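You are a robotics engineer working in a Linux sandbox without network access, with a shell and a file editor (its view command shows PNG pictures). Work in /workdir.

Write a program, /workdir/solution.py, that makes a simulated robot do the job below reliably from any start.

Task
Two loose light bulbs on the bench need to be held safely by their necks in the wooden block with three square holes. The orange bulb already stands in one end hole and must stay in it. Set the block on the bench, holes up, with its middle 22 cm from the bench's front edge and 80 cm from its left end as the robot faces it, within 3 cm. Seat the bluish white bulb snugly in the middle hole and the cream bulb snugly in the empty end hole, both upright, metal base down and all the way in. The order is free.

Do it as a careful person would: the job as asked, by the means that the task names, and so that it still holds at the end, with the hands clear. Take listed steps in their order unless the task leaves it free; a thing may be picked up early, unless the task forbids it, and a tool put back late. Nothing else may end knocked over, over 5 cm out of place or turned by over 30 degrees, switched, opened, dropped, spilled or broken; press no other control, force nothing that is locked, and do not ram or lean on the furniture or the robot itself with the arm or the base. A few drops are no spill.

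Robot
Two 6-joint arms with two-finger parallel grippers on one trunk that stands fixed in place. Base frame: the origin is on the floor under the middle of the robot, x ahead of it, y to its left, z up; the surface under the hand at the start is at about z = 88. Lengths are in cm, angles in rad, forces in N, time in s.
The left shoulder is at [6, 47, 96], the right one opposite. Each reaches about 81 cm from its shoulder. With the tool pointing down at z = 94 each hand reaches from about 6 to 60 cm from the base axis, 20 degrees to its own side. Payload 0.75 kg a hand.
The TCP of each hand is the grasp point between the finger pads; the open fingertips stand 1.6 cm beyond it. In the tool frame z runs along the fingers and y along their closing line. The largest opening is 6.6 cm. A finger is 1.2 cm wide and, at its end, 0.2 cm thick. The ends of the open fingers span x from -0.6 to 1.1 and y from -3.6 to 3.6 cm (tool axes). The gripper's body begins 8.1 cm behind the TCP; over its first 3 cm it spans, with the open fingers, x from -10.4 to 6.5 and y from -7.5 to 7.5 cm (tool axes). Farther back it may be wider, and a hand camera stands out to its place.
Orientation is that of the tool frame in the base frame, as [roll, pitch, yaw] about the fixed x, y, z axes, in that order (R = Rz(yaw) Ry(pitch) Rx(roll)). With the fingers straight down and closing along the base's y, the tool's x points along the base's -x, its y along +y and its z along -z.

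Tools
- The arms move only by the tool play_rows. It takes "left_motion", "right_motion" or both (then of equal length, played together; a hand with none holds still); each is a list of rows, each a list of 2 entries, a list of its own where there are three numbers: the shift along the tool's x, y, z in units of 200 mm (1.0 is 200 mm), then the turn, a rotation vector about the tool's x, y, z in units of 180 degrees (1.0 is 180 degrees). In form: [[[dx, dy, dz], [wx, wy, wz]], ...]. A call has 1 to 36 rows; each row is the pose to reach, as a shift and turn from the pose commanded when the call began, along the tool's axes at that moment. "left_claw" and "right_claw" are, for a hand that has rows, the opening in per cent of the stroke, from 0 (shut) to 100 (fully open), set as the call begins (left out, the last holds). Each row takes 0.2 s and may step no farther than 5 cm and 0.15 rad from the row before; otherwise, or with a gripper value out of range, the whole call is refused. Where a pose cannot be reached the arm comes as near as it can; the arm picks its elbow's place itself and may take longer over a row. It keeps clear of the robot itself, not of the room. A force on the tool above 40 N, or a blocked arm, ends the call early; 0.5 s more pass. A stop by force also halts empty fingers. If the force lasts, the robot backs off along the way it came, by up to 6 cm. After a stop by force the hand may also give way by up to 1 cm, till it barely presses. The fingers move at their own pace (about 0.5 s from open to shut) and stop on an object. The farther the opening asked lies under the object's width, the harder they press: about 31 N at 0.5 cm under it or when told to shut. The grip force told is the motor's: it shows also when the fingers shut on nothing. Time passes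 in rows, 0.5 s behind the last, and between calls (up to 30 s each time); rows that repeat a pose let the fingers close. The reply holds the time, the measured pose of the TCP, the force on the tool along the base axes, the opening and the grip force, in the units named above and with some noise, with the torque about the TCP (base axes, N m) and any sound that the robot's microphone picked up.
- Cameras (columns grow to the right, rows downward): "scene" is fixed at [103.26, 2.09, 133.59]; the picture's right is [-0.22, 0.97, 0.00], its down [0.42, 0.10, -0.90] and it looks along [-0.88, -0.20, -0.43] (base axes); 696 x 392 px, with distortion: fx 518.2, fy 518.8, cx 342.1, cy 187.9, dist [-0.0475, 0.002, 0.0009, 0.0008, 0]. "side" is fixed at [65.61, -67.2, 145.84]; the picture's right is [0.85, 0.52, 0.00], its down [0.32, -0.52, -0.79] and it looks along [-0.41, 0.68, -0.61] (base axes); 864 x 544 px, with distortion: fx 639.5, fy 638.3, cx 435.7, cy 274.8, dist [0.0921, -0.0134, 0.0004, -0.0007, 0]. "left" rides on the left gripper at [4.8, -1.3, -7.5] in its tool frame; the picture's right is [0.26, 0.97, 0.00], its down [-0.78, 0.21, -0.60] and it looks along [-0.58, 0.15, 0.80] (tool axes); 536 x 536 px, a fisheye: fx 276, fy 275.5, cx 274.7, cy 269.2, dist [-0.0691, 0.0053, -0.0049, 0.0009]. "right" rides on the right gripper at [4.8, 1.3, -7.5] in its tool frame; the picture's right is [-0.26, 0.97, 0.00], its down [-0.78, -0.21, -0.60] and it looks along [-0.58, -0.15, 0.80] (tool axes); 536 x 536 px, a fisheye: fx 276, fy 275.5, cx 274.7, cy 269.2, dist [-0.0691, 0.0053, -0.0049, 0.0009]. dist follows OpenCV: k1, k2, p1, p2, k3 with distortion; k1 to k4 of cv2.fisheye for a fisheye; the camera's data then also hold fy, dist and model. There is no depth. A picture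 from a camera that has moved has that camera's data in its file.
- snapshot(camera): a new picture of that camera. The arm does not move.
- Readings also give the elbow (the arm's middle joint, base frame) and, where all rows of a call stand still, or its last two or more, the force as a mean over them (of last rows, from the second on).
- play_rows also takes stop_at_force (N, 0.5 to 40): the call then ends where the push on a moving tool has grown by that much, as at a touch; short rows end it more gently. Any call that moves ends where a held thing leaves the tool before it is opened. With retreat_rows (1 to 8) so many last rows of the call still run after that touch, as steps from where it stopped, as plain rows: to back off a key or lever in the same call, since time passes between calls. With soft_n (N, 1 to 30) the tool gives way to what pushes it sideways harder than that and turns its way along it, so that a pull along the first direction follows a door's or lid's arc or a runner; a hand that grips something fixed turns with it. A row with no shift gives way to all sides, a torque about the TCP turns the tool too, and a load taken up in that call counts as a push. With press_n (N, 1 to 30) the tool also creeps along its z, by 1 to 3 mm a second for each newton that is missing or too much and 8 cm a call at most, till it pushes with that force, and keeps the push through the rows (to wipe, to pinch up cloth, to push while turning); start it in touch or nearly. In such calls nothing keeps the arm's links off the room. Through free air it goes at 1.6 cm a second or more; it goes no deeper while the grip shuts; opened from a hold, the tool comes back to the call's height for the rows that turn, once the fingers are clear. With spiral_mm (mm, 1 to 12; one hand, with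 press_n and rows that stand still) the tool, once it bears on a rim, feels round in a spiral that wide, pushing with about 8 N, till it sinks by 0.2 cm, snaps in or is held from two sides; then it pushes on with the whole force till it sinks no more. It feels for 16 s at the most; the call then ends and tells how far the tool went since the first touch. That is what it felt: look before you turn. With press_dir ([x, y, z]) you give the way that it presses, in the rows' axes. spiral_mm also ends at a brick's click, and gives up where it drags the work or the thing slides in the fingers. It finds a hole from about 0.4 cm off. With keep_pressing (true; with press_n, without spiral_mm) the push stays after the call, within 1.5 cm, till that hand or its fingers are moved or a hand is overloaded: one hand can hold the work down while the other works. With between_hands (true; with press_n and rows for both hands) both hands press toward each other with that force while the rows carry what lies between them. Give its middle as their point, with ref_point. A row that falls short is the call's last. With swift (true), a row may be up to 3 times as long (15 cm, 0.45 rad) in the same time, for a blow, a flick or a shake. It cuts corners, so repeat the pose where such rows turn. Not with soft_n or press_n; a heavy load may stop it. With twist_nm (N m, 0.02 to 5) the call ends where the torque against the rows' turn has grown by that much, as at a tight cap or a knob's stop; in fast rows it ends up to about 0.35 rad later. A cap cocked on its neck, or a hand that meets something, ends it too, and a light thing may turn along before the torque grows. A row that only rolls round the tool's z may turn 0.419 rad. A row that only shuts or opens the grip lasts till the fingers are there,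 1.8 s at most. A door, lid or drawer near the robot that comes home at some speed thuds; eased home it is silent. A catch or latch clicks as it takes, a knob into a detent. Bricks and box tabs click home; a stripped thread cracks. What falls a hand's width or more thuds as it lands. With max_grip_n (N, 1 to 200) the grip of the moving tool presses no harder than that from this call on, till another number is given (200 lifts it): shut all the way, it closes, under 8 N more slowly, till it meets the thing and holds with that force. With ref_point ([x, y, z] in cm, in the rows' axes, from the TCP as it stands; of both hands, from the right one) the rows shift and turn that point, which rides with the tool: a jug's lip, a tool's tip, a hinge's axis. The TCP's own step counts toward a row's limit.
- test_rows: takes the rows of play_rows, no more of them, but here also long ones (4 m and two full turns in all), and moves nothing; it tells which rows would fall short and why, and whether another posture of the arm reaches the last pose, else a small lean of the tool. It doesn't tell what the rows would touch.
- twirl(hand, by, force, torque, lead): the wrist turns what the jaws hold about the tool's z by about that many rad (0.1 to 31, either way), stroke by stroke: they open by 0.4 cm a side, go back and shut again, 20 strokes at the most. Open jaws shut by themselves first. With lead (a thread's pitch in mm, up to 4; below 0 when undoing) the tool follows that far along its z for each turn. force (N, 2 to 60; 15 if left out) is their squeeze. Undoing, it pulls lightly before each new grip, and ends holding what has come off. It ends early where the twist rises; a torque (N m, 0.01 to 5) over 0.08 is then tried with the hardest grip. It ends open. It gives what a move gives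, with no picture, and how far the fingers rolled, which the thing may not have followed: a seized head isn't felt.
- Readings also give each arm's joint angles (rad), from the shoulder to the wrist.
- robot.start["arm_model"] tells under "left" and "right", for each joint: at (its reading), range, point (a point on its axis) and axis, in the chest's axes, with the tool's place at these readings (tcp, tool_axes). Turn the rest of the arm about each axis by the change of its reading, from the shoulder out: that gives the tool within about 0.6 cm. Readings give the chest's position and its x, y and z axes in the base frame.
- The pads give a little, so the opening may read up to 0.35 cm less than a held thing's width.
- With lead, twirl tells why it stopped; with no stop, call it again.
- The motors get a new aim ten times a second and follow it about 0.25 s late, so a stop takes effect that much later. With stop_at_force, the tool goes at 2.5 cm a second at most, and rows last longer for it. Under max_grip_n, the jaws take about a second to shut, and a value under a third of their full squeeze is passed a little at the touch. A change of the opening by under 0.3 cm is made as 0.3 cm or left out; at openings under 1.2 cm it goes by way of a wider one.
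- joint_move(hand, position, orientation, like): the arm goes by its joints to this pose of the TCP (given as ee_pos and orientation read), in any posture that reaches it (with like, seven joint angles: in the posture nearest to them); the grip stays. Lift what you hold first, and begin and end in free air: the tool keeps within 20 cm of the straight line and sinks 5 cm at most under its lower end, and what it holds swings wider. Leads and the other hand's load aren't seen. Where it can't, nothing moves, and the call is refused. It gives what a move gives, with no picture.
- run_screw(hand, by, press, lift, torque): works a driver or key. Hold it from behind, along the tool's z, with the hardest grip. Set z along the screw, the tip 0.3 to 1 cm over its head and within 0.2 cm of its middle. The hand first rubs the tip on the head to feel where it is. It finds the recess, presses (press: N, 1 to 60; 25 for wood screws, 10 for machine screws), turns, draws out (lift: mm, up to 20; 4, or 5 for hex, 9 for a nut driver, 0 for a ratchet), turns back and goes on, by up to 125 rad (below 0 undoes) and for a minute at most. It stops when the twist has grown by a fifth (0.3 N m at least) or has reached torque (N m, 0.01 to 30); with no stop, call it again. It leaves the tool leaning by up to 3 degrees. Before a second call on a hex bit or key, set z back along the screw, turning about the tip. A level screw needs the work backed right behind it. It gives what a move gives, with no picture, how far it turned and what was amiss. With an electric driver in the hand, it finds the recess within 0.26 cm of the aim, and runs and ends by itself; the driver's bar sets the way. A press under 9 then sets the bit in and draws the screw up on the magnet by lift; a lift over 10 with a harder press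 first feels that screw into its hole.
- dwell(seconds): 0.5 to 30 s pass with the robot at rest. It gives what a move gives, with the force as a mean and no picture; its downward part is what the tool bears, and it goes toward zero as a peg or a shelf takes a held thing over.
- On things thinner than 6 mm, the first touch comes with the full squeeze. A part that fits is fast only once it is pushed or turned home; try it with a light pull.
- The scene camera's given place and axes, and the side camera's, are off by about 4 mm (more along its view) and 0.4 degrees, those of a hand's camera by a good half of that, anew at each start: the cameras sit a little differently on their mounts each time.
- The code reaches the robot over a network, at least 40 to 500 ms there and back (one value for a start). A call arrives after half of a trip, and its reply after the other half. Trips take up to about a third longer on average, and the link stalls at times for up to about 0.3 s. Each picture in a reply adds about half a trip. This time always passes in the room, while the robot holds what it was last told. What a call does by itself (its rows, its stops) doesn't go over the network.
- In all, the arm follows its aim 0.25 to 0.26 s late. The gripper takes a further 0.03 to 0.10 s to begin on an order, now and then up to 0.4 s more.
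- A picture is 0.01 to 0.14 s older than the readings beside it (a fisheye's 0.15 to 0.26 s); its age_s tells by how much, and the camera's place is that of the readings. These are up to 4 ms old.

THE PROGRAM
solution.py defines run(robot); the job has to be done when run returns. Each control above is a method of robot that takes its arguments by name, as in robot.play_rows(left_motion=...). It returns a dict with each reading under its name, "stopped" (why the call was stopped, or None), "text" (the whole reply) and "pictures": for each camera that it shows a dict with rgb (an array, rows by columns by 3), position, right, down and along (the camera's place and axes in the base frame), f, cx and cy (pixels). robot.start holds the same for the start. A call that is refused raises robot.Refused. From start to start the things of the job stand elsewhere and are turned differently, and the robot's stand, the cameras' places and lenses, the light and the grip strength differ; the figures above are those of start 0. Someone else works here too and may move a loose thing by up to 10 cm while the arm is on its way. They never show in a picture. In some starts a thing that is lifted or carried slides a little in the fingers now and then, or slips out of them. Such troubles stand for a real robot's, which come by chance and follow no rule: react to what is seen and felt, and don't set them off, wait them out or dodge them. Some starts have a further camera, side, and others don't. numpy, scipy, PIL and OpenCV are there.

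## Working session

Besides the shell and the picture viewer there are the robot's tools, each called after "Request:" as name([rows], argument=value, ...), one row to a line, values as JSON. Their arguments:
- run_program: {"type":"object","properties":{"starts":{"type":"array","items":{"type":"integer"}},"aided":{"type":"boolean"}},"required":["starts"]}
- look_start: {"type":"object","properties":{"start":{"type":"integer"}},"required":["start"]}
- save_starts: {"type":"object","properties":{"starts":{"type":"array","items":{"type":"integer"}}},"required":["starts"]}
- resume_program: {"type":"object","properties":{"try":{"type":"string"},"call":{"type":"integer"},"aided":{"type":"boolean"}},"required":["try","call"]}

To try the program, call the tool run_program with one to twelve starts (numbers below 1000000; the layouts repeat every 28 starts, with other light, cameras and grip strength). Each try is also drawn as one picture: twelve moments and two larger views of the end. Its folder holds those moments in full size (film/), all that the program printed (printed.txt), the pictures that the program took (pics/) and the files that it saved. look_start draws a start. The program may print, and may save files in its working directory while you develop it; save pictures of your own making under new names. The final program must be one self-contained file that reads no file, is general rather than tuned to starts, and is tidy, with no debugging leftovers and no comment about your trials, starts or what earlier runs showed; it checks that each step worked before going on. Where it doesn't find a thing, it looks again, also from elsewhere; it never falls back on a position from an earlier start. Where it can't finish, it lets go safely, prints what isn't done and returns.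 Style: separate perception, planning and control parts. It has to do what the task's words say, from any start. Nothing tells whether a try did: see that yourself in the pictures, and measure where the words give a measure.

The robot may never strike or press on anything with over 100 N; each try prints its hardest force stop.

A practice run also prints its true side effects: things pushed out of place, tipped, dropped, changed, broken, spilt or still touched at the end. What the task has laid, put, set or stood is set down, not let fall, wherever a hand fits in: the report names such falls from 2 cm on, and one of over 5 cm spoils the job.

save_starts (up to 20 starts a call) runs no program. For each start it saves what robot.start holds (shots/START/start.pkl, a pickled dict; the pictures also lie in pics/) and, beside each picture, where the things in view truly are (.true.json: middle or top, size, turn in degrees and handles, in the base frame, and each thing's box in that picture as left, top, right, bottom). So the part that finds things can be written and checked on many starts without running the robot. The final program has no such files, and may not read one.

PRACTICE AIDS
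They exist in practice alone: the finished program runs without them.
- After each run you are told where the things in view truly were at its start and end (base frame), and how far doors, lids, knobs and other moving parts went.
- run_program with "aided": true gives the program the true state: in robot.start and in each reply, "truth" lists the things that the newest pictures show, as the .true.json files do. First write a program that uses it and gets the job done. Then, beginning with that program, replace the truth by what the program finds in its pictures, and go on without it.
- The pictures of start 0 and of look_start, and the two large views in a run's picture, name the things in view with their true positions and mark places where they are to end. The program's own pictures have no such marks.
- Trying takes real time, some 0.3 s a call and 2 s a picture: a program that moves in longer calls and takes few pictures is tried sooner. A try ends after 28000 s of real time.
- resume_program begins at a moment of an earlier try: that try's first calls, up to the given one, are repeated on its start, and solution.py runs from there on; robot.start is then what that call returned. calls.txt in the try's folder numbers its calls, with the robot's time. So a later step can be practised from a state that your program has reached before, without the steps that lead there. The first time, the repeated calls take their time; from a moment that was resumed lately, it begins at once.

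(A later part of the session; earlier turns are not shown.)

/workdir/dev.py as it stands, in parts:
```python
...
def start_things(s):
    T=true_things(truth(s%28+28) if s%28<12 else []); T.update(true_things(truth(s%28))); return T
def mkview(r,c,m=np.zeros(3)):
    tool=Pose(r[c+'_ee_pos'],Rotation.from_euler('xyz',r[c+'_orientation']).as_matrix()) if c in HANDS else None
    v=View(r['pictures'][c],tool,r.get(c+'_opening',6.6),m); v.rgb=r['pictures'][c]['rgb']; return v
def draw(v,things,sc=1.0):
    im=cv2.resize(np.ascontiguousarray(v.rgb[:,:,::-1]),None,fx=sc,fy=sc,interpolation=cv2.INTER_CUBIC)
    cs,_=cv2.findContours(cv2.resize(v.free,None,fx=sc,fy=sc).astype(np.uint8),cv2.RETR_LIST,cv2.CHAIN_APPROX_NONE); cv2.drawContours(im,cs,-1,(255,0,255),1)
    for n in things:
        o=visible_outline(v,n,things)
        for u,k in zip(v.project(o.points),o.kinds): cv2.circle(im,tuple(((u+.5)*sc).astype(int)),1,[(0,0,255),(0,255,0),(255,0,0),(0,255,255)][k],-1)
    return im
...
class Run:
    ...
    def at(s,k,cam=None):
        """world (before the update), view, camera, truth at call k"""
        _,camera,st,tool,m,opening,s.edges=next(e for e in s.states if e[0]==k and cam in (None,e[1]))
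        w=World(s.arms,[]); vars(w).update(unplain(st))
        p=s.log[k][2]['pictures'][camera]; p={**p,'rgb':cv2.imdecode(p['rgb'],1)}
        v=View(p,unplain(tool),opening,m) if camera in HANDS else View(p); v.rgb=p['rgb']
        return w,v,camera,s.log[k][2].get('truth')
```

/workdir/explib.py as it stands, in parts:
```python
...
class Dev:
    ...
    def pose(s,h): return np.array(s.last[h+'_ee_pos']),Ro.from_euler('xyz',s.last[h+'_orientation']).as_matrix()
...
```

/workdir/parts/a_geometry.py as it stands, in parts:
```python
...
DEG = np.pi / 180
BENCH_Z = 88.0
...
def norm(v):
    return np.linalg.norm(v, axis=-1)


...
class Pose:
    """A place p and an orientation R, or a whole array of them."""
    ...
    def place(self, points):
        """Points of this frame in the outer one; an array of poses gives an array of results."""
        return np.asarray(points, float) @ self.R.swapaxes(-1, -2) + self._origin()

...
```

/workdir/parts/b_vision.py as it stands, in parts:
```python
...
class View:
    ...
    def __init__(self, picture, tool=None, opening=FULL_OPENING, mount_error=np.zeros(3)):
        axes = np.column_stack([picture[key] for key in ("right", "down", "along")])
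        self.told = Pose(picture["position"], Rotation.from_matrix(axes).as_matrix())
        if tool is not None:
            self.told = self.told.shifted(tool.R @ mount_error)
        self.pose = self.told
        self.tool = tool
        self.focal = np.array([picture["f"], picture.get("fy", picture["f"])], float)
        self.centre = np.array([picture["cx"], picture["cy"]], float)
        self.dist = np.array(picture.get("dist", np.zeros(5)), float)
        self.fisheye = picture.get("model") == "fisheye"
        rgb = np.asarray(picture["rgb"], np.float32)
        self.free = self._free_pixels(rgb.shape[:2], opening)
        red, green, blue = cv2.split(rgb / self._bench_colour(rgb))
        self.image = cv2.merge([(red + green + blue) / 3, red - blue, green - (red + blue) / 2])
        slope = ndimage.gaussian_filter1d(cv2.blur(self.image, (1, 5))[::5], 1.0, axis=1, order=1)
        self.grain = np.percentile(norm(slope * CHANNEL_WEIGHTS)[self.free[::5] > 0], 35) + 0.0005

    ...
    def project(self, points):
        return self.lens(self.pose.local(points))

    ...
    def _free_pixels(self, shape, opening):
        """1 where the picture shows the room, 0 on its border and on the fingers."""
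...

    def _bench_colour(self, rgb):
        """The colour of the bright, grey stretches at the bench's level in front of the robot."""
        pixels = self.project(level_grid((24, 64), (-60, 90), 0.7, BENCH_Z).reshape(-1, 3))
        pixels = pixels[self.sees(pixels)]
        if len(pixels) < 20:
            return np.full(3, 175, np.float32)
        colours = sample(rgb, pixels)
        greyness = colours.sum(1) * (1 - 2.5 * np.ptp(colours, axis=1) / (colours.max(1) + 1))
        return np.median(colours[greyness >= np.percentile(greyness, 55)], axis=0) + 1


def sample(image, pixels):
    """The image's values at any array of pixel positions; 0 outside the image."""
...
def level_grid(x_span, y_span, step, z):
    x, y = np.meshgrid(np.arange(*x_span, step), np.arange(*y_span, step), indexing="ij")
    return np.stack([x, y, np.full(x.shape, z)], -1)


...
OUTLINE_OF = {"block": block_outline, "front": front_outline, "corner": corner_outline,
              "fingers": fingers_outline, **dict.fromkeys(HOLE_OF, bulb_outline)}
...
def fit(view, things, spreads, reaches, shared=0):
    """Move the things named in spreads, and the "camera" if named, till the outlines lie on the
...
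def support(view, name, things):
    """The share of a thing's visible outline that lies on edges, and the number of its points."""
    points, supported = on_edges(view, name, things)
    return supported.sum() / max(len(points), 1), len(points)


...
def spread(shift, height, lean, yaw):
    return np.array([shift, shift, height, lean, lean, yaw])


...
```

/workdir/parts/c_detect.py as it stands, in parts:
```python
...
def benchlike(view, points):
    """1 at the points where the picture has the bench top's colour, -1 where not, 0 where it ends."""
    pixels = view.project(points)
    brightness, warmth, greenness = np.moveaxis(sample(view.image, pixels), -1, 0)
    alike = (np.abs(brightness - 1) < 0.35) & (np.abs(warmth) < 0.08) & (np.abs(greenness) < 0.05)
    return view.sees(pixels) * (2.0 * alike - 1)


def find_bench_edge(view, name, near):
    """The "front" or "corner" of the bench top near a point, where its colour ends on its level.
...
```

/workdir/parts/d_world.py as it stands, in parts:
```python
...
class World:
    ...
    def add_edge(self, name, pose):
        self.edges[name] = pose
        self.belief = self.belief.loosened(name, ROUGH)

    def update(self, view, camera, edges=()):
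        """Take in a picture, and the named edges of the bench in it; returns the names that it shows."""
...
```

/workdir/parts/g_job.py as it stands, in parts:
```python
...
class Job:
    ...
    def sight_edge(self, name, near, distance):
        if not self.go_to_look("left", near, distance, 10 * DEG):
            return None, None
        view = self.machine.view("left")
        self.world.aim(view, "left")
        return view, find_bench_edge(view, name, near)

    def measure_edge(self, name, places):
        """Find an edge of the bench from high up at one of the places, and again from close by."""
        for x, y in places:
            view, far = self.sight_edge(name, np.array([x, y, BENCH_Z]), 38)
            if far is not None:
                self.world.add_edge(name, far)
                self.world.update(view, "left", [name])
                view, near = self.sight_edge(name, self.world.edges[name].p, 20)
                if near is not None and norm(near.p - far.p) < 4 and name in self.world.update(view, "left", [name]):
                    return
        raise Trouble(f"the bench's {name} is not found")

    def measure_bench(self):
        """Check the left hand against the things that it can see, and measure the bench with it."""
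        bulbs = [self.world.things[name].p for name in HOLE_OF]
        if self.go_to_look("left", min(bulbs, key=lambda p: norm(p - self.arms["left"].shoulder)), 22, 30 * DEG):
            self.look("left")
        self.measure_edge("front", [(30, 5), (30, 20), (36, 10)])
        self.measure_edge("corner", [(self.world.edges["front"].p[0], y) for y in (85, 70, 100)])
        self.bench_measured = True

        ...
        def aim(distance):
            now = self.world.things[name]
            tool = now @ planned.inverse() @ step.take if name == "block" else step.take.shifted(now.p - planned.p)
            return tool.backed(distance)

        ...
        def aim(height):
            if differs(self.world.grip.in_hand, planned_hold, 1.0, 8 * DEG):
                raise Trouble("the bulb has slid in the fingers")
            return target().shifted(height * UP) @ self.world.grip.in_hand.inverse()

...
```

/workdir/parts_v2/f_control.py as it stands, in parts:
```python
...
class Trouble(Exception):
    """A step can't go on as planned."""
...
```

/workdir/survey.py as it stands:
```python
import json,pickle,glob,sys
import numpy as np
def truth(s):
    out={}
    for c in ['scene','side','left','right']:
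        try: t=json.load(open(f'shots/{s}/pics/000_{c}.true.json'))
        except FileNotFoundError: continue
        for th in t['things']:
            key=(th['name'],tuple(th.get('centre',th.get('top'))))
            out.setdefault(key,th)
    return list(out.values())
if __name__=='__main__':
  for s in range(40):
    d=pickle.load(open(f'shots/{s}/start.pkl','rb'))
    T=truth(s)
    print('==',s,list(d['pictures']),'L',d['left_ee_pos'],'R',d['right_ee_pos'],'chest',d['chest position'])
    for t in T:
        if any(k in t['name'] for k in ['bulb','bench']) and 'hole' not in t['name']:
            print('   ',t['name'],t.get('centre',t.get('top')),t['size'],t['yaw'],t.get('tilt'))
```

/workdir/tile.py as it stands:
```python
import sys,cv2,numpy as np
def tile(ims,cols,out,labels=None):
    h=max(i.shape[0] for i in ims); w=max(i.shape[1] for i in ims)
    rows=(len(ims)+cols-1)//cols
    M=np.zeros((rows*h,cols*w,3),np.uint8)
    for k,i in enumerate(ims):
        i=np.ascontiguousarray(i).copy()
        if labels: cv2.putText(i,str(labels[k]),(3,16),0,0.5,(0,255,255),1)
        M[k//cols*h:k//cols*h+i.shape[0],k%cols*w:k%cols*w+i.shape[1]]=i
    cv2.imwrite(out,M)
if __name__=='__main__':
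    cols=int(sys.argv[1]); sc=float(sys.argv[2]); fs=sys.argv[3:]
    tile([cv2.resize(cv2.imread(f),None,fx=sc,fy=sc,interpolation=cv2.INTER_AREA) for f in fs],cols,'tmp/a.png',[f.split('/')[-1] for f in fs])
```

Request:
run_program(starts=[14,15,16,17,18,19,20], aided=true)

```text
start 14: the program ran to its end; ended at 318 s after 161 calls; force stops 0; side effects: none; picture: runs/016_start14/film.png
truly, at the start (base frame, cm): bulb holding block middle [56.7, -16.7, 89.4], turned 90.0 degrees; repair bench top top [73.0, -15.0, 88.0], turned -90.0 degrees; daylight bulb middle [53.7, 8.3, 93.3], turned 18.0 degrees; middle bulb block hole top [56.7, -16.7, 88.5], turned 90.0 degrees; warm white bulb middle [49.8, -37.7, 93.3], turned 104.0 degrees; right bulb block hole top [56.7, -24.7, 88.5], turned 90.0 degrees; amber bulb middle [56.7, -8.7, 93.8], turned 90.0 degrees; battery drawer middle [51.9, -15.0, 75.7], slid to 0.0 (shut 0.0, open 36.0); cartridge fuse middle [69.0, 3.5, 89.0], turned 78.0 degrees
truly, at the end (base frame, cm): bulb holding block middle [56.7, -16.7, 89.4], turned 90.0 degrees; repair bench top top [73.0, -15.0, 88.0], turned -90.0 degrees; daylight bulb middle [53.7, 8.3, 93.3], turned 18.0 degrees; middle bulb block hole top [56.7, -16.7, 88.5], turned 90.0 degrees; warm white bulb middle [49.8, -37.7, 93.3], turned 104.0 degrees; right bulb block hole top [56.7, -24.7, 88.5], turned 90.0 degrees; penlight cell middle [50.0, 51.0, 88.6], turned 170.0 degrees; remote battery bay spring contact middle [51.6, 58.0, 90.8], slid to -0.0 (shut 0.0, open 0.8); guest room remote middle [54.0, 58.0, 89.2], turned -90.0 degrees; sponge middle [46.0, 69.5, 89.6]; guest room remote power key middle [60.8, 58.0, 89.9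], slid to -0.0 (shut 0.0, open 0.3); remote tester switch middle [57.2, 67.5, 91.9], turned to -20.0 degrees (shut -20.0, open 20.0); hand tool drawer middle [51.9, 41.0, 75.7], slid to 0.0 (shut 0.0, open 36.0); guest room smoke alarm test key middle [68.5, 45.0, 91.1], slid to -0.0 (shut 0.0, open 0.3); amber bulb middle [56.7, -8.7, 93.8], turned 90.0 degrees; remote tester middle [60.0, 69.0, 89.7], turned -90.0 degrees
truly, parts that move: battery drawer slides from 0 (shut) to 360 (open) mm: 0 at the start, 0 to 0 on the way, 0 at the end; voltage test pen switch turns from -20 (shut) to 20 (open) degrees: -20 at the start, -20 to -20 on the way, -20 at the end; guest room hair dryer reset key slides from 0 (shut) to 3 (open) mm: -0 at the start, -0 to -0 on the way, -0 at the end; hand tool drawer slides from 0 (shut) to 360 (open) mm: 0 at the start, 0 to 0 on the way, 0 at the end; fuse tester switch turns from -20 (shut) to 20 (open) degrees: -20 at the start, -20 to -20 on the way, -20 at the end; guest room smoke alarm test key slides from 0 (shut) to 3 (open) mm: -0 at the start, -0 to -0 on the way, -0 at the end; remote battery bay spring contact slides from 0 (shut) to 8 (open) mm: -0 at the start, -0 to -0 on the way, -0 at the end; guest room remote power key slides from 0 (shut) to 3 (open) mm: -0 at the start, -0 to -0 on the way, -0 at the end
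Planning anew: the bench's corner is not found.
Planning anew: the bench's corner is not found.
Planning anew: the bench's corner is not found.
Planning anew: the bench's corner is not found.
Planning anew: the bench's corner is not found.
Planning anew: the bench's corner is not found.
Not done, or not seen to be done: block, cream, bluish, orange.

start 15: the program ran to its end; ended at 206 s after 135 calls; force stops 0; side effects: none; picture: runs/016_start15/film.png
truly, at the start (base frame, cm): bulb holding block middle [43.9, -28.5, 89.4], turned 90.0 degrees; repair bench top top [68.0, -10.0, 88.0], turned -90.0 degrees; daylight bulb middle [34.7, 2.3, 93.3], turned -150.0 degrees; middle bulb block hole top [43.9, -28.5, 88.5], turned 90.0 degrees; warm white bulb middle [33.4, -36.5, 93.3], turned 17.0 degrees; right bulb block hole top [43.9, -36.5, 88.5], turned 90.0 degrees; amber bulb middle [43.9, -20.5, 93.8], turned 90.0 degrees; penlight cell middle [45.0, 56.0, 88.6], turned 170.0 degrees; guest room remote middle [49.0, 63.0, 89.2], turned -90.0 degrees; guest room remote power key middle [55.8, 63.0, 89.9], slid to -0.0 (shut 0.0, open 0.3); guest room smoke alarm test key middle [63.5, 50.0, 91.1], slid to -0.0 (shut 0.0, open 0.3); smoke alarm battery bay spring contact middle [68.2, 47.5, 92.1], slid to -0.0 (shut 0.0, open 0.6); sponge middle [41.0, 74.5, 89.6]; guest room smoke alarm middle [67.0, 50.0, 89.9], turned -90.0 degrees; hand tool drawer middle [46.9, 46.0, 75.7], slid to 0.0 (shut 0.0, open 36.0); voltage test pen switch middle [59.0, 26.2, 89.9], turned to -20.0 degrees (shut -20.0, open 20.0)
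truly, at the end (base frame, cm): bulb holding block middle [52.3, 0.0, 89.4], turned 90.0 degrees; repair bench top top [68.0, -10.0, 88.0], turned -90.0 degrees; daylight bulb middle [52.3, -0.1, 93.8], turned -151.0 degrees; middle bulb block hole top [52.3, 0.0, 88.5], turned 90.0 degrees; warm white bulb middle [52.3, -8.0, 93.8], turned 77.0 degrees; right bulb block hole top [52.3, -8.0, 88.5], turned 90.0 degrees; penlight cell middle [45.0, 56.0, 88.6], turned 170.0 degrees; remote battery bay spring contact middle [46.6, 63.0, 90.8], slid to -0.0 (shut 0.0, open 0.8); guest room remote middle [49.0, 63.0, 89.2], turned -90.0 degrees; voltage test pen switch middle [59.0, 26.2, 89.9], turned to -20.0 degrees (shut -20.0, open 20.0); guest room remote power key middle [55.8, 63.0, 89.9], slid to -0.0 (shut 0.0, open 0.3); hand tool drawer middle [46.9, 46.0, 75.7], slid to 0.0 (shut 0.0, open 36.0); voltage test pen middle [59.0, 21.3, 88.8], turned -90.0 degrees; sponge middle [41.0, 74.5, 89.6]; remote tester switch middle [52.2, 72.5, 91.9], turned to -20.0 degrees (shut -20.0, open 20.0); cable lug middle [60.5, -21.4, 88.6], turned 99.0 degrees
truly, parts that move: guest room remote power key slides from 0 (shut) to 3 (open) mm: -0 at the start, -0 to -0 on the way, -0 at the end; guest room smoke alarm test key slides from 0 (shut) to 3 (open) mm: -0 at the start, -0 to -0 on the way, -0 at the end; smoke alarm battery bay spring contact slides from 0 (shut) to 6 (open) mm: -0 at the start, -0 to -0 on the way, -0 at the end; hand tool drawer slides from 0 (shut) to 360 (open) mm: 0 at the start, 0 to 0 on the way, 0 at the end; voltage test pen switch turns from -20 (shut) to 20 (open) degrees: -20 at the start, -20 to -20 on the way, -20 at the end;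 battery drawer slides from 0 (shut) to 360 (open) mm: 0 at the start, 0 to 0 on the way, 0 at the end; left hinge screw head turns from 0 (shut) to 360 (open) degrees: 0 at the start, 0 to 0 on the way, 0 at the end; fuse tester switch turns from -20 (shut) to 20 (open) degrees: -20 at the start, -20 to -20 on the way, -20 at the end
Done: the bulbs are seated and the block is at its place.

start 16: the program ran to its end; ended at 277 s after 141 calls; force stops 0; side effects: none; picture: runs/016_start16/film.png
truly, at the start (base frame, cm): bulb holding block middle [52.4, -11.6, 89.4], turned 90.0 degrees; repair bench top top [68.0, -5.0, 88.0], turned -90.0 degrees; daylight bulb middle [39.1, 7.3, 93.3], turned 58.0 degrees; middle bulb block hole top [52.4, -11.6, 88.5], turned 90.0 degrees; warm white bulb middle [35.9, -13.2, 93.3], turned -107.0 degrees; right bulb block hole top [52.4, -19.6, 88.5], turned 90.0 degrees; amber bulb middle [52.4, -3.6, 93.8], turned 90.0 degrees; cable lug middle [60.7, -16.4, 88.6], turned 99.0 degrees; cable lug middle [65.2, -15.2, 88.6], turned 92.0 degrees; cartridge fuse middle [59.7, 10.0, 89.0], turned 78.0 degrees; battery drawer middle [46.9, -5.0, 75.7], slid to 0.0 (shut 0.0, open 36.0); cartridge fuse middle [60.7, 0.0, 89.0], turned 98.0 degrees; cable lug middle [69.7, -14.0, 88.6], turned 85.0 degrees; sleeved wire splice middle [67.5, -37.0, 88.3], turned 85.0 degrees; voltage test pen middle [59.2, 26.3, 88.8], turned -90.0 degrees; fuse tester switch middle [68.2, -0.5, 91.5], turned to -20.0 degrees (shut -20.0, open 20.0)
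truly, at the end (base frame, cm): bulb holding block middle [52.2, 5.7, 89.4], turned 76.0 degrees; repair bench top top [68.0, -5.0, 88.0], turned -90.0 degrees; daylight bulb middle [52.2, 5.7, 93.8], turned 38.0 degrees; middle bulb block hole top [52.2, 5.7, 88.5], turned 76.0 degrees; warm white bulb middle [50.1, -2.1, 93.8], turned -133.0 degrees; right bulb block hole top [50.2, -2.1, 88.5], turned 76.0 degrees; penlight cell middle [45.0, 61.0, 88.6], turned 170.0 degrees; voltage test pen switch middle [59.2, 31.2, 89.9], turned to -20.0 degrees (shut -20.0, open 20.0); remote battery bay spring contact middle [46.6, 68.0, 90.8], slid to -0.0 (shut 0.0, open 0.8); voltage test pen middle [59.2, 26.3, 88.8], turned -90.0 degrees; guest room remote middle [49.0, 68.0, 89.2], turned -90.0 degrees; left hinge screw head middle [34.0, -75.5, 93.5], turned to 0.0 degrees (shut 0.0, open 360.0); amber bulb middle [54.1, 13.4, 93.8], turned 76.0 degrees; left hinge screw middle [34.0, -75.5, 92.2], slid to 0.0 (shut 0.0, open 1.6); guest room smoke alarm middle [67.0, 55.0, 89.9], turned -90.0 degrees; dead battery tub middle [59.7, -66.5, 91.8], turned 90.0 degrees
truly, parts that move: battery drawer slides from 0 (shut) to 360 (open) mm: 0 at the start, 0 to 0 on the way, 0 at the end; fuse tester switch turns from -20 (shut) to 20 (open) degrees: -20 at the start, -20 to -20 on the way, -20 at the end; left hinge screw head turns from 0 (shut) to 360 (open) degrees: 0 at the start, 0 to 0 on the way, 0 at the end; left hinge screw slides from 0 (shut) to 16 (open) mm: 0 at the start, 0 to 0 on the way, 0 at the end; voltage test pen switch turns from -20 (shut) to 20 (open) degrees: -20 at the start, -20 to -20 on the way, -20 at the end; terminal drawer slides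 from 0 (shut) to 360 (open) mm: 0 at the start, 0 to 0 on the way, 0 at the end; remote battery bay spring contact slides from 0 (shut) to 8 (open) mm: -0 at the start, -0 to -0 on the way, -0 at the end; hand tool drawer slides from 0 (shut) to 360 (open) mm: 0 at the start, 0 to 0 on the way, 0 at the end
Done: the bulbs are seated and the block is at its place.

start 17: the program ran to its end; ended at 247 s after 138 calls; force stops 0; side effects: none; picture: runs/016_start17/film.png
truly, at the start (base frame, cm): bulb holding block middle [52.9, -10.2, 89.4], turned 90.0 degrees; repair bench top top [63.0, -5.0, 88.0], turned -90.0 degrees; daylight bulb middle [28.0, 11.2, 93.3], turned -140.0 degrees; middle bulb block hole top [52.9, -10.2, 88.5], turned 90.0 degrees; warm white bulb middle [29.5, -17.8, 93.3], turned -171.0 degrees; right bulb block hole top [52.9, -18.2, 88.5], turned 90.0 degrees; amber bulb middle [52.9, -2.2, 93.8], turned 90.0 degrees; battery drawer middle [41.9, -5.0, 75.7], slid to 0.0 (shut 0.0, open 36.0); cable lug middle [65.1, -16.4, 88.6], turned 99.0 degrees; cartridge fuse middle [64.1, 10.0, 89.0], turned 78.0 degrees; cartridge fuse middle [65.1, 0.0, 89.0], turned 98.0 degrees; sleeved wire splice middle [62.5, -37.0, 88.3], turned 85.0 degrees; cable lug middle [69.6, -15.2, 88.6], turned 92.0 degrees; voltage test pen middle [63.6, 26.3, 88.8], turned -90.0 degrees
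truly, at the end (base frame, cm): bulb holding block middle [47.1, 5.4, 89.4], turned 91.0 degrees; repair bench top top [63.0, -5.0, 88.0], turned -90.0 degrees; daylight bulb middle [47.2, 5.4, 93.8], turned 51.0 degrees; middle bulb block hole top [47.1, 5.4, 88.5], turned 91.0 degrees; warm white bulb middle [47.3, -2.6, 93.8], turned -164.0 degrees; right bulb block hole top [47.2, -2.6, 88.5], turned 91.0 degrees; penlight cell middle [40.0, 61.0, 88.6], turned 170.0 degrees; remote battery bay spring contact middle [41.6, 68.0, 90.8], slid to -0.0 (shut 0.0, open 0.8); guest room smoke alarm test key middle [58.5, 55.0, 91.1], slid to -0.0 (shut 0.0, open 0.3); guest room remote middle [44.0, 68.0, 89.2], turned -90.0 degrees; amber bulb middle [47.0, 13.4, 93.8], turned 91.0 degrees; smoke alarm battery bay spring contact middle [63.2, 52.5, 92.1], slid to -0.0 (shut 0.0, open 0.6); guest room remote power key middle [50.8, 68.0, 89.9], slid to -0.0 (shut 0.0, open 0.3); sleeved wire splice middle [62.5, -37.0, 88.3], turned 85.0 degrees; guest room smoke alarm middle [62.0, 55.0, 89.9], turned -90.0 degrees; left hinge screw head middle [29.0, -75.5, 93.5], turned to 0.0 degrees (shut 0.0, open 360.0)
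truly, parts that move: battery drawer slides from 0 (shut) to 360 (open) mm: 0 at the start, 0 to 0 on the way, 0 at the end; terminal drawer slides from 0 (shut) to 360 (open) mm: 0 at the start, 0 to 0 on the way, 0 at the end; voltage test pen switch turns from -20 (shut) to 20 (open) degrees: -20 at the start, -20 to -20 on the way, -20 at the end; remote battery bay spring contact slides from 0 (shut) to 8 (open) mm: -0 at the start, -0 to -0 on the way, -0 at the end; hand tool drawer slides from 0 (shut) to 360 (open) mm: 0 at the start, 0 to 0 on the way, 0 at the end; guest room smoke alarm test key slides from 0 (shut) to 3 (open) mm: -0 at the start, -0 to -0 on the way, -0 at the end; guest room remote power key slides from 0 (shut) to 3 (open) mm: -0 at the start, -0 to -0 on the way, -0 at the end; remote tester switch turns from -20 (shut) to 20 (open) degrees: -20 at the start, -20 to -20 on the way, -20 at the end
Done: the bulbs are seated and the block is at its place.

start 18: the program ran to its end; ended at 282 s after 160 calls; force stops 0; side effects: none; picture: runs/016_start18/film.png
truly, at the start (base frame, cm): bulb holding block middle [50.1, -13.5, 89.4], turned 90.0 degrees; repair bench top top [68.0, -10.0, 88.0], turned -90.0 degrees; daylight bulb middle [37.5, 8.3, 93.3], turned 23.0 degrees; middle bulb block hole top [50.1, -13.5, 88.5], turned 90.0 degrees; warm white bulb middle [40.8, -27.3, 93.3], turned -154.0 degrees; right bulb block hole top [50.1, -21.5, 88.5], turned 90.0 degrees; amber bulb middle [50.1, -5.5, 93.8], turned 90.0 degrees; battery drawer middle [46.9, -10.0, 75.7], slid to 0.0 (shut 0.0, open 36.0); cartridge fuse middle [64.0, 7.8, 89.0], turned 78.0 degrees; cartridge fuse middle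 [65.0, -2.2, 89.0], turned 98.0 degrees; voltage test pen middle [63.5, 24.1, 88.8], turned -90.0 degrees
truly, at the end (base frame, cm): bulb holding block middle [52.2, -0.5, 89.4], turned 91.0 degrees; repair bench top top [68.0, -10.0, 88.0], turned -90.0 degrees; daylight bulb middle [52.1, -0.5, 93.8], turned -144.0 degrees; middle bulb block hole top [52.2, -0.5, 88.5], turned 91.0 degrees; warm white bulb middle [52.1, -8.5, 93.8], turned -99.0 degrees; right bulb block hole top [52.3, -8.5, 88.5], turned 91.0 degrees; penlight cell middle [45.0, 56.0, 88.6], turned 170.0 degrees; remote battery bay spring contact middle [46.6, 63.0, 90.8], slid to -0.0 (shut 0.0, open 0.8); guest room remote middle [49.0, 63.0, 89.2], turned -90.0 degrees; guest room smoke alarm test key middle [63.5, 50.0, 91.1], slid to -0.0 (shut 0.0, open 0.3); guest room remote power key middle [55.8, 63.0, 89.9], slid to -0.0 (shut 0.0, open 0.3); hand tool drawer middle [46.9, 46.0, 75.7], slid to 0.0 (shut 0.0, open 36.0); voltage test pen switch middle [63.5, 29.0, 89.9], turned to -20.0 degrees (shut -20.0, open 20.0); sponge middle [41.0, 74.5, 89.6]; remote tester switch middle [52.2, 72.5, 91.9], turned to -20.0 degrees (shut -20.0, open 20.0); sleeved wire splice middle [67.5, -42.0, 88.3], turned 85.0 degrees
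truly, parts that move: battery drawer slides from 0 (shut) to 360 (open) mm: 0 at the start, 0 to 0 on the way, 0 at the end; left hinge screw head turns from 0 (shut) to 360 (open) degrees: 0 at the start, 0 to 0 on the way, 0 at the end; voltage test pen switch turns from -20 (shut) to 20 (open) degrees: -20 at the start, -20 to -20 on the way, -20 at the end; hand tool drawer slides from 0 (shut) to 360 (open) mm: 0 at the start, 0 to 0 on the way, 0 at the end; guest room smoke alarm test key slides from 0 (shut) to 3 (open) mm: -0 at the start, -0 to -0 on the way, -0 at the end; remote battery bay spring contact slides from 0 (shut) to 8 (open) mm: -0 at the start, -0 to -0 on the way, -0 at the end; remote tester switch turns from -20 (shut) to 20 (open) degrees: -20 at the start, -20 to -20 on the way, -20 at the end; guest room remote power key slides from 0 (shut) to 3 (open) mm: -0 at the start, -0 to -0 on the way, -0 at the end
Planning anew: a move was stopped (stopped in row 6 (right hand): the held thing left the tool; the commanded pose is now the measured one).
Done: the bulbs are seated and the block is at its place.

start 19: the program ran to its end; ended at 188 s after 124 calls; force stops 0; side effects: none; picture: runs/016_start19/film.png
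truly, at the start (base frame, cm): bulb holding block middle [45.9, -19.0, 89.4], turned 90.0 degrees; repair bench top top [68.0, -10.0, 88.0], turned -90.0 degrees; daylight bulb middle [41.5, 1.7, 93.3], turned 69.0 degrees; middle bulb block hole top [45.9, -19.0, 88.5], turned 90.0 degrees; warm white bulb middle [33.5, -27.8, 93.3], turned 72.0 degrees; right bulb block hole top [45.9, -27.0, 88.5], turned 90.0 degrees; amber bulb middle [45.9, -11.0, 93.8], turned 90.0 degrees; cartridge fuse middle [60.1, 5.0, 89.0], turned 78.0 degrees; cartridge fuse middle [61.1, -5.0, 89.0], turned 98.0 degrees; battery drawer middle [46.9, -10.0, 75.7], slid to 0.0 (shut 0.0, open 36.0); cable lug middle [61.1, -21.4, 88.6], turned 99.0 degrees; voltage test pen middle [59.6, 21.3, 88.8], turned -90.0 degrees; cable lug middle [65.6, -20.2, 88.6], turned 92.0 degrees; voltage test pen switch middle [59.6, 26.2, 89.9], turned to -20.0 degrees (shut -20.0, open 20.0); fuse tester switch middle [68.6, -5.5, 91.5], turned to -20.0 degrees (shut -20.0, open 20.0)
truly, at the end (base frame, cm): bulb holding block middle [52.2, 0.2, 89.4], turned 90.0 degrees; repair bench top top [68.0, -10.0, 88.0], turned -90.0 degrees; daylight bulb middle [52.2, 0.2, 93.8], turned 105.0 degrees; middle bulb block hole top [52.2, 0.2, 88.5], turned 90.0 degrees; warm white bulb middle [52.4, -8.0, 93.8], turned 115.0 degrees; right bulb block hole top [52.2, -7.8, 88.5], turned 90.0 degrees; penlight cell middle [45.0, 56.0, 88.6], turned 170.0 degrees; remote battery bay spring contact middle [46.6, 63.0, 90.8], slid to -0.0 (shut 0.0, open 0.8); guest room remote middle [49.0, 63.0, 89.2], turned -90.0 degrees; guest room smoke alarm test key middle [63.5, 50.0, 91.1], slid to -0.0 (shut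 0.0, open 0.3); guest room remote power key middle [55.8, 63.0, 89.9], slid to -0.0 (shut 0.0, open 0.3); voltage test pen switch middle [59.6, 26.2, 89.9], turned to -20.0 degrees (shut -20.0, open 20.0); hand tool drawer middle [46.9, 46.0, 75.7], slid to 0.0 (shut 0.0, open 36.0); sponge middle [41.0, 74.5, 89.6]; voltage test pen middle [59.6, 21.3, 88.8], turned -90.0 degrees; smoke alarm battery bay spring contact middle [68.2, 47.5, 92.1], slid to -0.0 (shut 0.0, open 0.6)
truly, parts that move: battery drawer slides from 0 (shut) to 360 (open) mm: 0 at the start, 0 to 0 on the way, 0 at the end; voltage test pen switch turns from -20 (shut) to 20 (open) degrees: -20 at the start, -20 to -20 on the way, -20 at the end; fuse tester switch turns from -20 (shut) to 20 (open) degrees: -20 at the start, -20 to -20 on the way, -20 at the end; left hinge screw head turns from 0 (shut) to 360 (open) degrees: 0 at the start, 0 to 0 on the way, 0 at the end; left hinge screw slides from 0 (shut) to 16 (open) mm: 0 at the start, 0 to 0 on the way, 0 at the end; fuse tester clips spring contact slides from 0 (shut) to 7 (open) mm: -0 at the start, -0 to -0 on the way, -0 at the end; terminal drawer slides from 0 (shut) to 360 (open) mm: 0 at the start, 0 to 0 on the way, 0 at the end; remote battery bay spring contact slides from 0 (shut) to 8 (open) mm: -0 at the start, -0 to -0 on the way, -0 at the end
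Done: the bulbs are seated and the block is at its place.

start 20: the program ran to its end; ended at 226 s after 131 calls; force stops 0; side effects: none; picture: runs/016_start20/film.png
truly, at the start (base frame, cm): bulb holding block middle [49.1, -2.1, 89.4], turned 90.0 degrees; repair bench top top [68.0, 0.0, 88.0], turned -90.0 degrees; daylight bulb middle [45.5, 15.2, 93.3], turned 70.0 degrees; middle bulb block hole top [49.1, -2.1, 88.5], turned 90.0 degrees; warm white bulb middle [42.4, -18.8, 93.3], turned 78.0 degrees; right bulb block hole top [49.1, -10.1, 88.5], turned 90.0 degrees; amber bulb middle [49.1, 5.9, 93.8], turned 90.0 degrees; battery drawer middle [46.9, 0.0, 75.7], slid to 0.0 (shut 0.0, open 36.0); cable lug middle [65.0, -8.1, 88.6], turned 99.0 degrees; cartridge fuse middle [64.0, 18.3, 89.0], turned 78.0 degrees; cartridge fuse middle [65.0, 8.3, 89.0], turned 98.0 degrees
truly, at the end (base frame, cm): bulb holding block middle [52.0, 10.5, 89.4], turned 75.0 degrees; repair bench top top [68.0, 0.0, 88.0], turned -90.0 degrees; daylight bulb middle [52.2, 10.5, 93.8], turned 64.0 degrees; middle bulb block hole top [52.0, 10.5, 88.5], turned 75.0 degrees; warm white bulb middle [50.0, 2.7, 93.8], turned 88.0 degrees; right bulb block hole top [50.0, 2.7, 88.5], turned 75.0 degrees; left hinge screw head middle [34.0, -70.5, 93.5], turned to 0.0 degrees (shut 0.0, open 360.0); left hinge screw middle [34.0, -70.5, 92.2], slid to 0.0 (shut 0.0, open 1.6); penlight cell middle [45.0, 66.0, 88.6], turned 170.0 degrees; amber bulb middle [54.0, 18.2, 93.8], turned 75.0 degrees; voltage test pen switch middle [63.5, 39.5, 89.9], turned to -20.0 degrees (shut -20.0, open 20.0); voltage test pen middle [63.5, 34.6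, 88.8], turned -90.0 degrees; middle hinge screw head middle [34.0, -76.0, 93.5], turned to 0.0 degrees (shut 0.0, open 360.0); dead battery tub middle [59.7, -61.5, 91.8], turned 90.0 degrees; middle hinge screw middle [34.0, -76.0, 92.2], slid to 0.0 (shut 0.0, open 1.6); remote battery bay spring contact middle [46.6, 73.0, 90.8], slid to -0.0 (shut 0.0, open 0.8)
truly, parts that move: battery drawer slides from 0 (shut) to 360 (open) mm: 0 at the start, 0 to 0 on the way, 0 at the end; left hinge screw head turns from 0 (shut) to 360 (open) degrees: 0 at the start, 0 to 0 on the way, 0 at the end; left hinge screw slides from 0 (shut) to 16 (open) mm: 0 at the start, 0 to 0 on the way, 0 at the end; middle hinge screw head turns from 0 (shut) to 360 (open) degrees: 0 at the start, 0 to 0 on the way, 0 at the end; middle hinge screw slides from 0 (shut) to 16 (open) mm: 0 at the start, 0 to 0 on the way, 0 at the end; terminal drawer slides from 0 (shut) to 360 (open) mm: 0 at the start, 0 to 0 on the way, 0 at the end; voltage test pen switch turns from -20 (shut) to 20 (open) degrees: -20 at the start, -20 to -20 on the way, -20 at the end; fuse tester switch turns from -20 (shut) to 20 (open) degrees: -20 at the start, -20 to -20 on the way, -20 at the end
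Done: the bulbs are seated and the block is at its place.
```

```bash
cd /workdir && python3 summ.py '016_*'
```

```text
016_start14 t318 goal[-0.3, -11.7] yaw90 z[93.3, 93.3, 93.8] hi[0, 0] !!!!!!G
      26 T the bench's corner is not found
      51 T the bench's corner is not found
      76 T the bench's corner is not found
      104 T the bench's corner is not found
      132 T the bench's corner is not found
      157 T the bench's corner is not found
016_start15 t0 goal[0.3, 0.0] yaw90 z[93.8, 93.8, 93.8] hi[5, 4] LPLPDC
016_start16 t0 goal[0.2, 0.7] yaw76 z[93.8, 93.8, 93.8] hi[5, 4] LPLPDC
016_start17 t0 goal[0.1, 0.4] yaw91 z[93.8, 93.8, 93.8] hi[4, 4] LPDLPC
016_start18 t0 goal[0.2, -0.5] yaw91 z[93.8, 93.8, 93.8] hi[5, 4] LP!LPLPDC
      41 T a move was stopped (stopped in row 6 (right hand): the held thing left the tool; the commanded pose is now the
016_start19 t0 goal[0.2, 0.2] yaw90 z[93.8, 93.8, 93.8] hi[5, 4] LPLPDC
016_start20 t0 goal[0.0, 0.5] yaw75 z[93.8, 93.8, 93.8] hi[4, 4] LPDLPC
```

```bash
cd /workdir && grep -v "moved" runs/016_start14/log.txt | cut -c1-200 | sed -n '1,24p'; cat > t22.py <<'EOF'
from dev import *
r=Run(sys.argv[1]); ims=[]
for k in map(int,sys.argv[2:]):
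    p=r.log[k][2]['pictures']['left']; ims.append(cv2.imdecode(p['rgb'],1)[:,:,::-1].copy())
tile(ims,3,'tmp/a.png',sys.argv[2:])
EOF
grep -n "snapshot" runs/016_start14/calls.txt | head -12
```

```text
[  0     0] mount {'left': '[-0.15 0.28 0.31]', 'right': '[-0.12 -0.01 0.29]'}
[  0     0]   look scene 3.5s bl[55.7 -16.0 89.4]y90e[-1.0 0.7 0.0]+0 or[55.6 -8.0 93.8]e[-1.1 0.7 0.0] bl[52.4 9.3 93.3]e[-1.3 1.0 0.0] cr[48.7 -37.1 93.3]e[-1.1 0.6 0.0] 
[  0     0]   look side 0.8s bl[56.1 -16.3 89.4]y90e[-0.6 0.4 0.0]+0 or[56.1 -8.3 93.8]e[-0.6 0.4 0.0] bl[53.1 8.8 93.3]e[-0.6 0.5 0.0] cr[49.3 -37.4 93.3]e[-0.5 0.3 0.0] 
[  4    12]   look left 0.3s bl[56.5 -16.5 89.4]y90e[-0.2 0.2 0.0]+0 bl[53.6 8.5 93.3]e[-0.1 0.2 0.0]  J[-0.2 0.3 -0.2 0.4 -0.3 0.1] flex[-0.1 0.1 0.1]
[  7    17]  edge front ('[34.7 5.0 88.0]', '-0.6')
[  7    17]   look left 0.1s   J[-0.2 0.3 -0.2 0.4 -0.3 0.1] flex[-0.0 0.0 0.0]
[ 10    22]  edge front ('[35.1 5.0 88.0]', '-0.2')
[ 10    22]   look left 4.7s bl[56.7 -16.6 89.4]y90e[-0.0 0.1 0.0]+0  J[-0.3 0.5 -0.2 0.7 -0.6 -0.1] flex[-0.1 0.0 0.1]
[ 14    37]  edge corner ('[35.5 74.3 88.0]', '0.1')
[ 14    37]   look left 0.0s   J[-0.4 0.5 -0.3 0.7 -0.6 -0.1] flex[-0.0 0.0 0.0]
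[ 17    41]  edge corner None
[ 20    45]  edge corner ('[35.3 74.3 88.0]', '0.3')
[ 20    45]   look left 0.1s   J[-0.4 0.5 -0.3 0.8 -0.6 -0.1] flex[-0.0 0.0 0.0]
[ 23    49]  edge corner None
[ 26    53]  edge corner None
[ 26    53] TROUBLE the bench's corner is not found
[ 26    53] RECOVER
[ 27    53]   look scene 1.1s bl[56.7 -16.6 89.4]y90e[-0.0 0.1 0.0]+0 or[56.7 -8.6 93.8]e[-0.0 0.1 0.0] bl[53.7 8.4 93.3]e[-0.0 0.1 0.0] cr[49.8 -37.6 93.3]e[-0.0 0.1 0.0] 
[ 28    53]   look side 0.7s bl[56.7 -16.6 89.4]y90e[-0.0 0.1 0.0]+0 or[56.6 -8.6 93.8]e[-0.1 0.1 0.0] bl[53.7 8.4 93.3]e[-0.0 0.1 0.0] cr[49.8 -37.6 93.3]e[-0.0 0.1 0.0] 
[ 32    66]   look left 0.2s bl[56.7 -16.7 89.4]y90e[0.0 0.0 0.0]+0 bl[53.8 8.4 93.3]e[0.1 0.1 0.0]  J[-0.3 0.5 -0.4 0.8 -0.8 -0.0] flex[-0.0 0.1 -0.0]
[ 35    71]  edge front ('[35.0 5.0 88.0]', '-0.3')
[ 35    71]   look left 0.0s   J[-0.3 0.5 -0.4 0.8 -0.8 -0.0] flex[-0.0 0.0 -0.0]
[ 38    76]  edge front ('[35.3 5.0 88.0]', '-0.1')
[ 38    76]   look left 3.7s bl[56.8 -16.7 89.4]y90e[0.1 0.0 0.0]+0  J[-0.3 0.6 -0.4 0.8 -0.8 -0.1] flex[-0.1 0.0 0.1]
4:4 12.1 s snapshot
7:7 17.2 s snapshot
10:10 21.6 s snapshot
14:14 37.0 s snapshot
17:17 40.9 s snapshot
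20:20 44.8 s snapshot
23:23 48.9 s snapshot
26:26 52.8 s snapshot
27:27 53.2 s snapshot
28:28 54.6 s snapshot
32:32 66.5 s snapshot
35:35 71.3 s snapshot
```

```bash
cd /workdir && OMP_NUM_THREADS=1 python3 t22.py 016_start14 14 17 26; python3 - <<'EOF'
from dev import *
r=Run('016_start14')
w,v0,c,T=r.at(14)
for k,near in ((17,[35.5,74.3,88]),(23,[35.3,74.3,88]),(26,[35.1,100,88])):
    rep=r.log[k-1][2]; p=r.log[k][2]['pictures']['left']; p={**p,'rgb':cv2.imdecode(p['rgb'],1)}
    v=mkview({**rep,'pictures':{'left':p}},'left',r.states[2][4]); w.aim(v,'left'); name='corner'; near=np.array(near)
    shape = OUTLINE_OF[name](Pose([0, 0, 0]), None)[::3]
    beyond = level_grid((1, 22), (2, 14), 2.0, 0).reshape(-1, 3)
    places = near + level_grid((-24, 24), (-24, 24), 0.8, 0).reshape(-1, 1, 3)
    inside, outside = (benchlike(v, places + shape.points + side * shape.across) for side in (1.2, -1.2))
    stray = np.maximum(benchlike(v, places + beyond), 0).sum(1)
    sc=((inside - outside) * np.abs(inside * outside)).sum(1) - 2 * stray
    guess = Pose(places[np.argmax(sc), 0])
    things = fit(v, {name: guess}, {name: spread(2.0, 1e-3, 1e-4, 4 * DEG)}, (20, 14, 10, 7, 5, 3))
    print(k,v.pose.p.round(1),guess.p,sc.max(),things[name].p.round(1),support(v,name,things),np.sum(benchlike(v, things[name].place(beyond)) > 0), v._bench_colour(p['rgb'].astype('f4')))
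EOF
```

```text
17 [ 28.9  66.9 110.5] [29.1 95.1 88. ] 8.0 [28.4 94.8 88. ] (np.float64(0.43103448275862066), 58) 4 [129.09961  122.875    109.501465]
23 [ 28.7  66.8 110.4] [11.3 97.5 88. ] 12.0 [13.  98.5 88. ] (np.float64(0.27586206896551724), 58) 1 [144.5      138.       124.365234]
26 [ 23.3  76.7 115.3] [49.5 89.6 88. ] 10.0 [49.4 86.4 88. ] (np.float64(0.13846153846153847), 65) 11 [136.64746 128.2915  111.02246]
```

View /workdir/tmp/a.png

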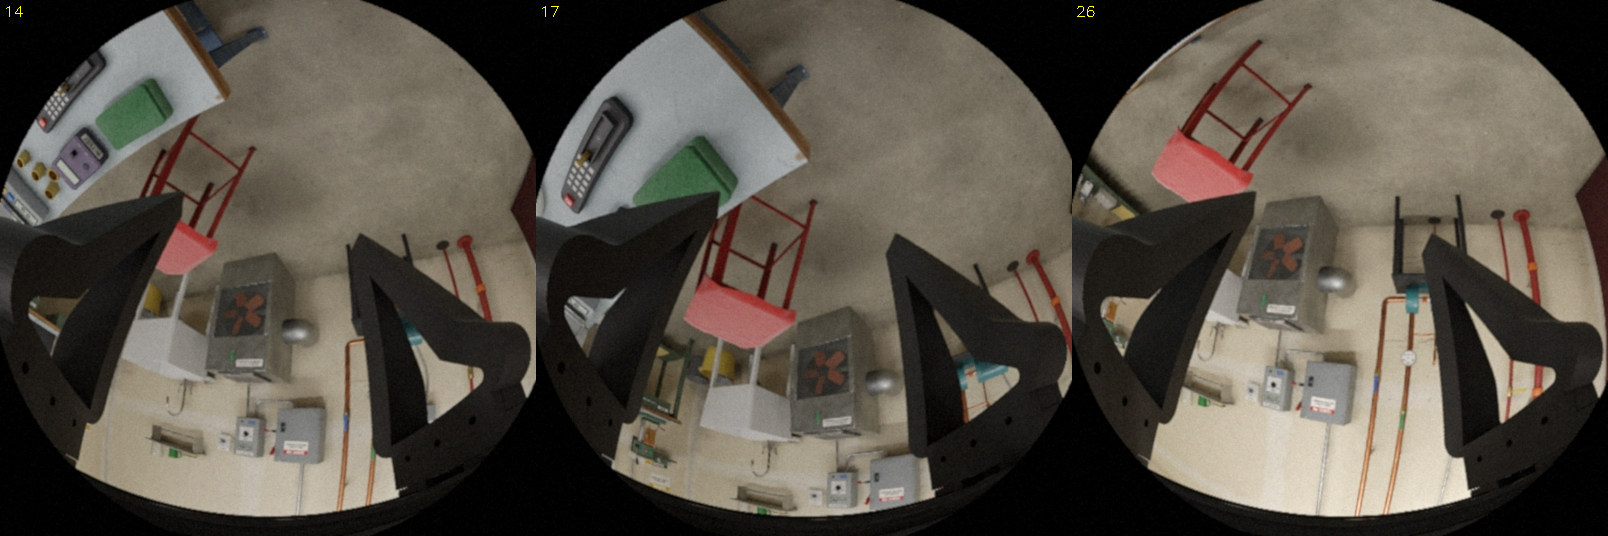

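```bash
cd /workdir && python3 - <<'EOF'
p='parts/b_vision.py'; s=open(p).read()
s=s.replace('''        rgb = np.asarray(picture["rgb"], np.float32)
        self.free = self._free_pixels(rgb.shape[:2], opening)
        red, green, blue = cv2.split(rgb / self._bench_colour(rgb))
''','''        self.rgb = np.asarray(picture["rgb"], np.float32)
        self.free = self._free_pixels(self.rgb.shape[:2], opening)
        self.balance_on(level_grid((24, 64), (-60, 90), 0.7, BENCH_Z))

    def balance_on(self, bench):
        """Work out the channels, given points of which a good part lie on the bench top."""
        red, green, blue = cv2.split(self.rgb / self._bench_colour(bench.reshape(-1, 3)))
''')
s=s.replace('''    def _bench_colour(self, rgb):
        """The colour of the bright, grey stretches at the bench's level in front of the robot."""
        pixels = self.project(level_grid((24, 64), (-60, 90), 0.7, BENCH_Z).reshape(-1, 3))
''','''    def _bench_colour(self, points):
        """The colour of the brighter and greyer of these points."""
        pixels = self.project(points)
''')
s=s.replace("colours = sample(rgb, pixels)","colours = sample(self.rgb, pixels)")
open(p,'w').write(s)
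p='parts/g_job.py'; s=open(p).read()
s=s.replace('''        self.world.aim(view, "left")
        return view, find''','''        self.world.aim(view, "left")
        view.balance_on(near + level_grid((2, 24), (-35, -2), 0.7, 0))
        return view, find''')
old=s[s.index('    def measure_edge'):s.index('    def measure_bench')]
new='''    def measure_edge(self, name, places):
        """Find an edge of the bench from high up at one of the places, and again from closer by."""
        for x, y in places:
            view, far = self.sight_edge(name, np.array([x, y, BENCH_Z]), 38)
            if far is None:
                continue
            self.world.add_edge(name, far)
            self.world.update(view, "left", [name])
            for distance in (20, 28):
                view, near = self.sight_edge(name, self.world.edges[name].p, distance)
                if near is not None and norm(near.p - far.p) < 4 and name in self.world.update(view, "left", [name]):
                    return
        raise Trouble(f"the bench's {name} is not found")

'''
s=s.replace(old,new); open(p,'w').write(s)
s=open('dev.py').read()
s=s.replace("; v.rgb=r['pictures'][c]['rgb']; return v","; return v").replace("; v.rgb=p['rgb']\n","\n").replace("v.rgb[:,:,::-1])","v.rgb[:,:,::-1].astype(np.uint8))")
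open('dev.py','w').write(s)
EOF
cat > t23.py <<'EOF'
# redo all edge sightings of runs
from dev import *
import re
ims=[];labs=[]
for d in sorted(glob.glob('/workdir/runs/'+sys.argv[1])):
    r=Run(d.split('/')[-1]); txt=open(d+'/log.txt').read(); s=int(d.split('start')[1]); C=start_things(s)['corner'].p if 'corner' in start_things(s) else None
    for t in r.log[0][2].get('truth') or []:
        if t['name']=='repair bench top': C=np.array([t['top'][0]-38,t['top'][1]+90,88])
    out=[]; prev=None
    for i,(k,name) in enumerate(re.findall(r'\[ *(\d+) +\d+\]  edge (\w+)',txt)[:4]):
        k=int(k); e=[e for e in r.states if e[0]<=k][-1]; w,_,_,_=r.at(e[0],e[1]); m=[e[4] for e in r.states if e[1]=='left'][0]
        rep=r.log[k-1][2]; p=r.log[k][2]['pictures']['left']; p={**p,'rgb':cv2.imdecode(p['rgb'],1)}
        v=mkview({**rep,'pictures':{'left':p}},'left',m); w.aim(v,'left')
        near=np.array([[30,5,88],[C[0],5,88],[C[0],85,88],C][i],float)
        v.balance_on(near + level_grid((2, 24), (-35, -2), 0.7, 0))
        f=find_bench_edge(v,name,near)
        out.append('NONE' if f is None else f"{(f.p-C)[:1 if name=='front' else 2].round(1)} {support(v,name,{name:f})[0]:.2f}")
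        if i==3: ims.append(draw(v,{name:f} if f else {},0.5)); labs.append(str(s))
    print(d.split('/')[-1],out,flush=True)
tile(ims,6,'tmp/a.png',labs)
EOF
OMP_NUM_THREADS=1 python3 t23.py '01[2346]_*'
```

```text
012_start0 ['[0.3] 1.00', '[0.1] 0.98', '[-0.4 -0. ] 0.99', '[-0.2 -0.1] 1.00']
012_start4 ['[0.3] 0.96', '[0.2] 0.96', '[-0.7  0.9] 0.80', '[-1.   0.4] 0.94']
013_start10 ['[1.3] 0.96', '[0.5] 0.91', '[ 0.9 -0.5] 0.96', '[ 0.9 -0.5] 1.00']
013_start11 ['[-0.1] 0.98', '[0.1] 0.98', '[0.4 0.2] 0.97', '[ 0.5 -0.1] 0.98']
013_start12 ['[0.4] 0.83', '[0.5] 0.94', '[ 0.4 -0.5] 0.79', '[ 0.4 -0.4] 0.97']
013_start5 ['[-0.1] 0.94', '[0.8] 0.96', '[ 1.6 -0.4] 1.00', '[ 1.4 -0.5] 0.98']
013_start6 ['[0.4] 0.97', '[0.4] 0.98', '[-0.4  0.1] 0.99', '[-0.3 -0.1] 0.98']
013_start7 ['[-0.9] 0.52', '[0.3] 0.96', '[0.2 0. ] 1.00', '[ 0.2 -0.1] 0.98']
013_start8 ['[-0.2] 0.97', '[-0.2] 0.93', '[-0.4 -0.1] 1.00', '[-0.2 -0.3] 1.00']
013_start9 ['[0.] 0.98', '[-0.] 0.92', '[-0.2  0.1] 1.00', '[-0.2 -0.1] 1.00']
014_start1 ['[0.2] 0.96', '[0.3] 0.95', '[-0.1 -0.1] 0.95', '[ 0.1 -0.1] 0.98']
014_start11 ['[-0.1] 0.95', '[0.1] 0.97', '[0.5 0.1] 0.99', '[ 0.6 -0.2] 0.98']
014_start13 ['[1.3] 0.98', '[0.3] 0.96', '[ 0.2 -0.2] 1.00', '[ 0.3 -0.2] 1.00']
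014_start2 ['[0.2] 0.97', '[0.2] 0.95', '[ 0.5 -0.1] 0.99', '[ 0.6 -0.1] 1.00']
014_start3 ['[-0.9] 0.94', '[0.3] 0.96', '[ 0.8 -0.1] 0.96', '[ 0.8 -0.3] 0.98']
014_start7 ['[-0.9] 0.50', '[0.3] 0.94', '[0.3 0. ] 1.00', '[ 0.3 -0.1] 1.00']
016_start14 ['[-0.3] 0.98', '[0.1] 0.95', '[ 0.5 -0.7] 0.99', '[ 0.3 -0.6] 1.00']
016_start15 ['[0.5] 0.91', '[0.3] 0.95', '[-0.1  0.2] 0.98', '[-0.1  0. ] 1.00']
016_start16 ['[0.3] 0.92', '[0.1] 0.93', '[-0.5  0.3] 0.99', '[-0.5  0.1] 1.00']
016_start17 ['[1.] 0.92', '[0.2] 0.94', '[-0.8  0.1] 0.94', '[-0.7 -0.1] 0.96']
016_start18 ['[0.3] 0.95', '[0.5] 0.96', '[-0.  -0.5] 0.99', '[ 0.2 -0.5] 1.00']
016_start19 ['[0.] 0.97', '[0.1] 0.97', '[-0.2  0.2] 0.99', '[-0.2  0. ] 1.00']
016_start20 ['[-0.1] 0.95', '[0.] 0.98', '[-0.4  0.5] 0.97', '[-0.6  0.2] 0.96']
```

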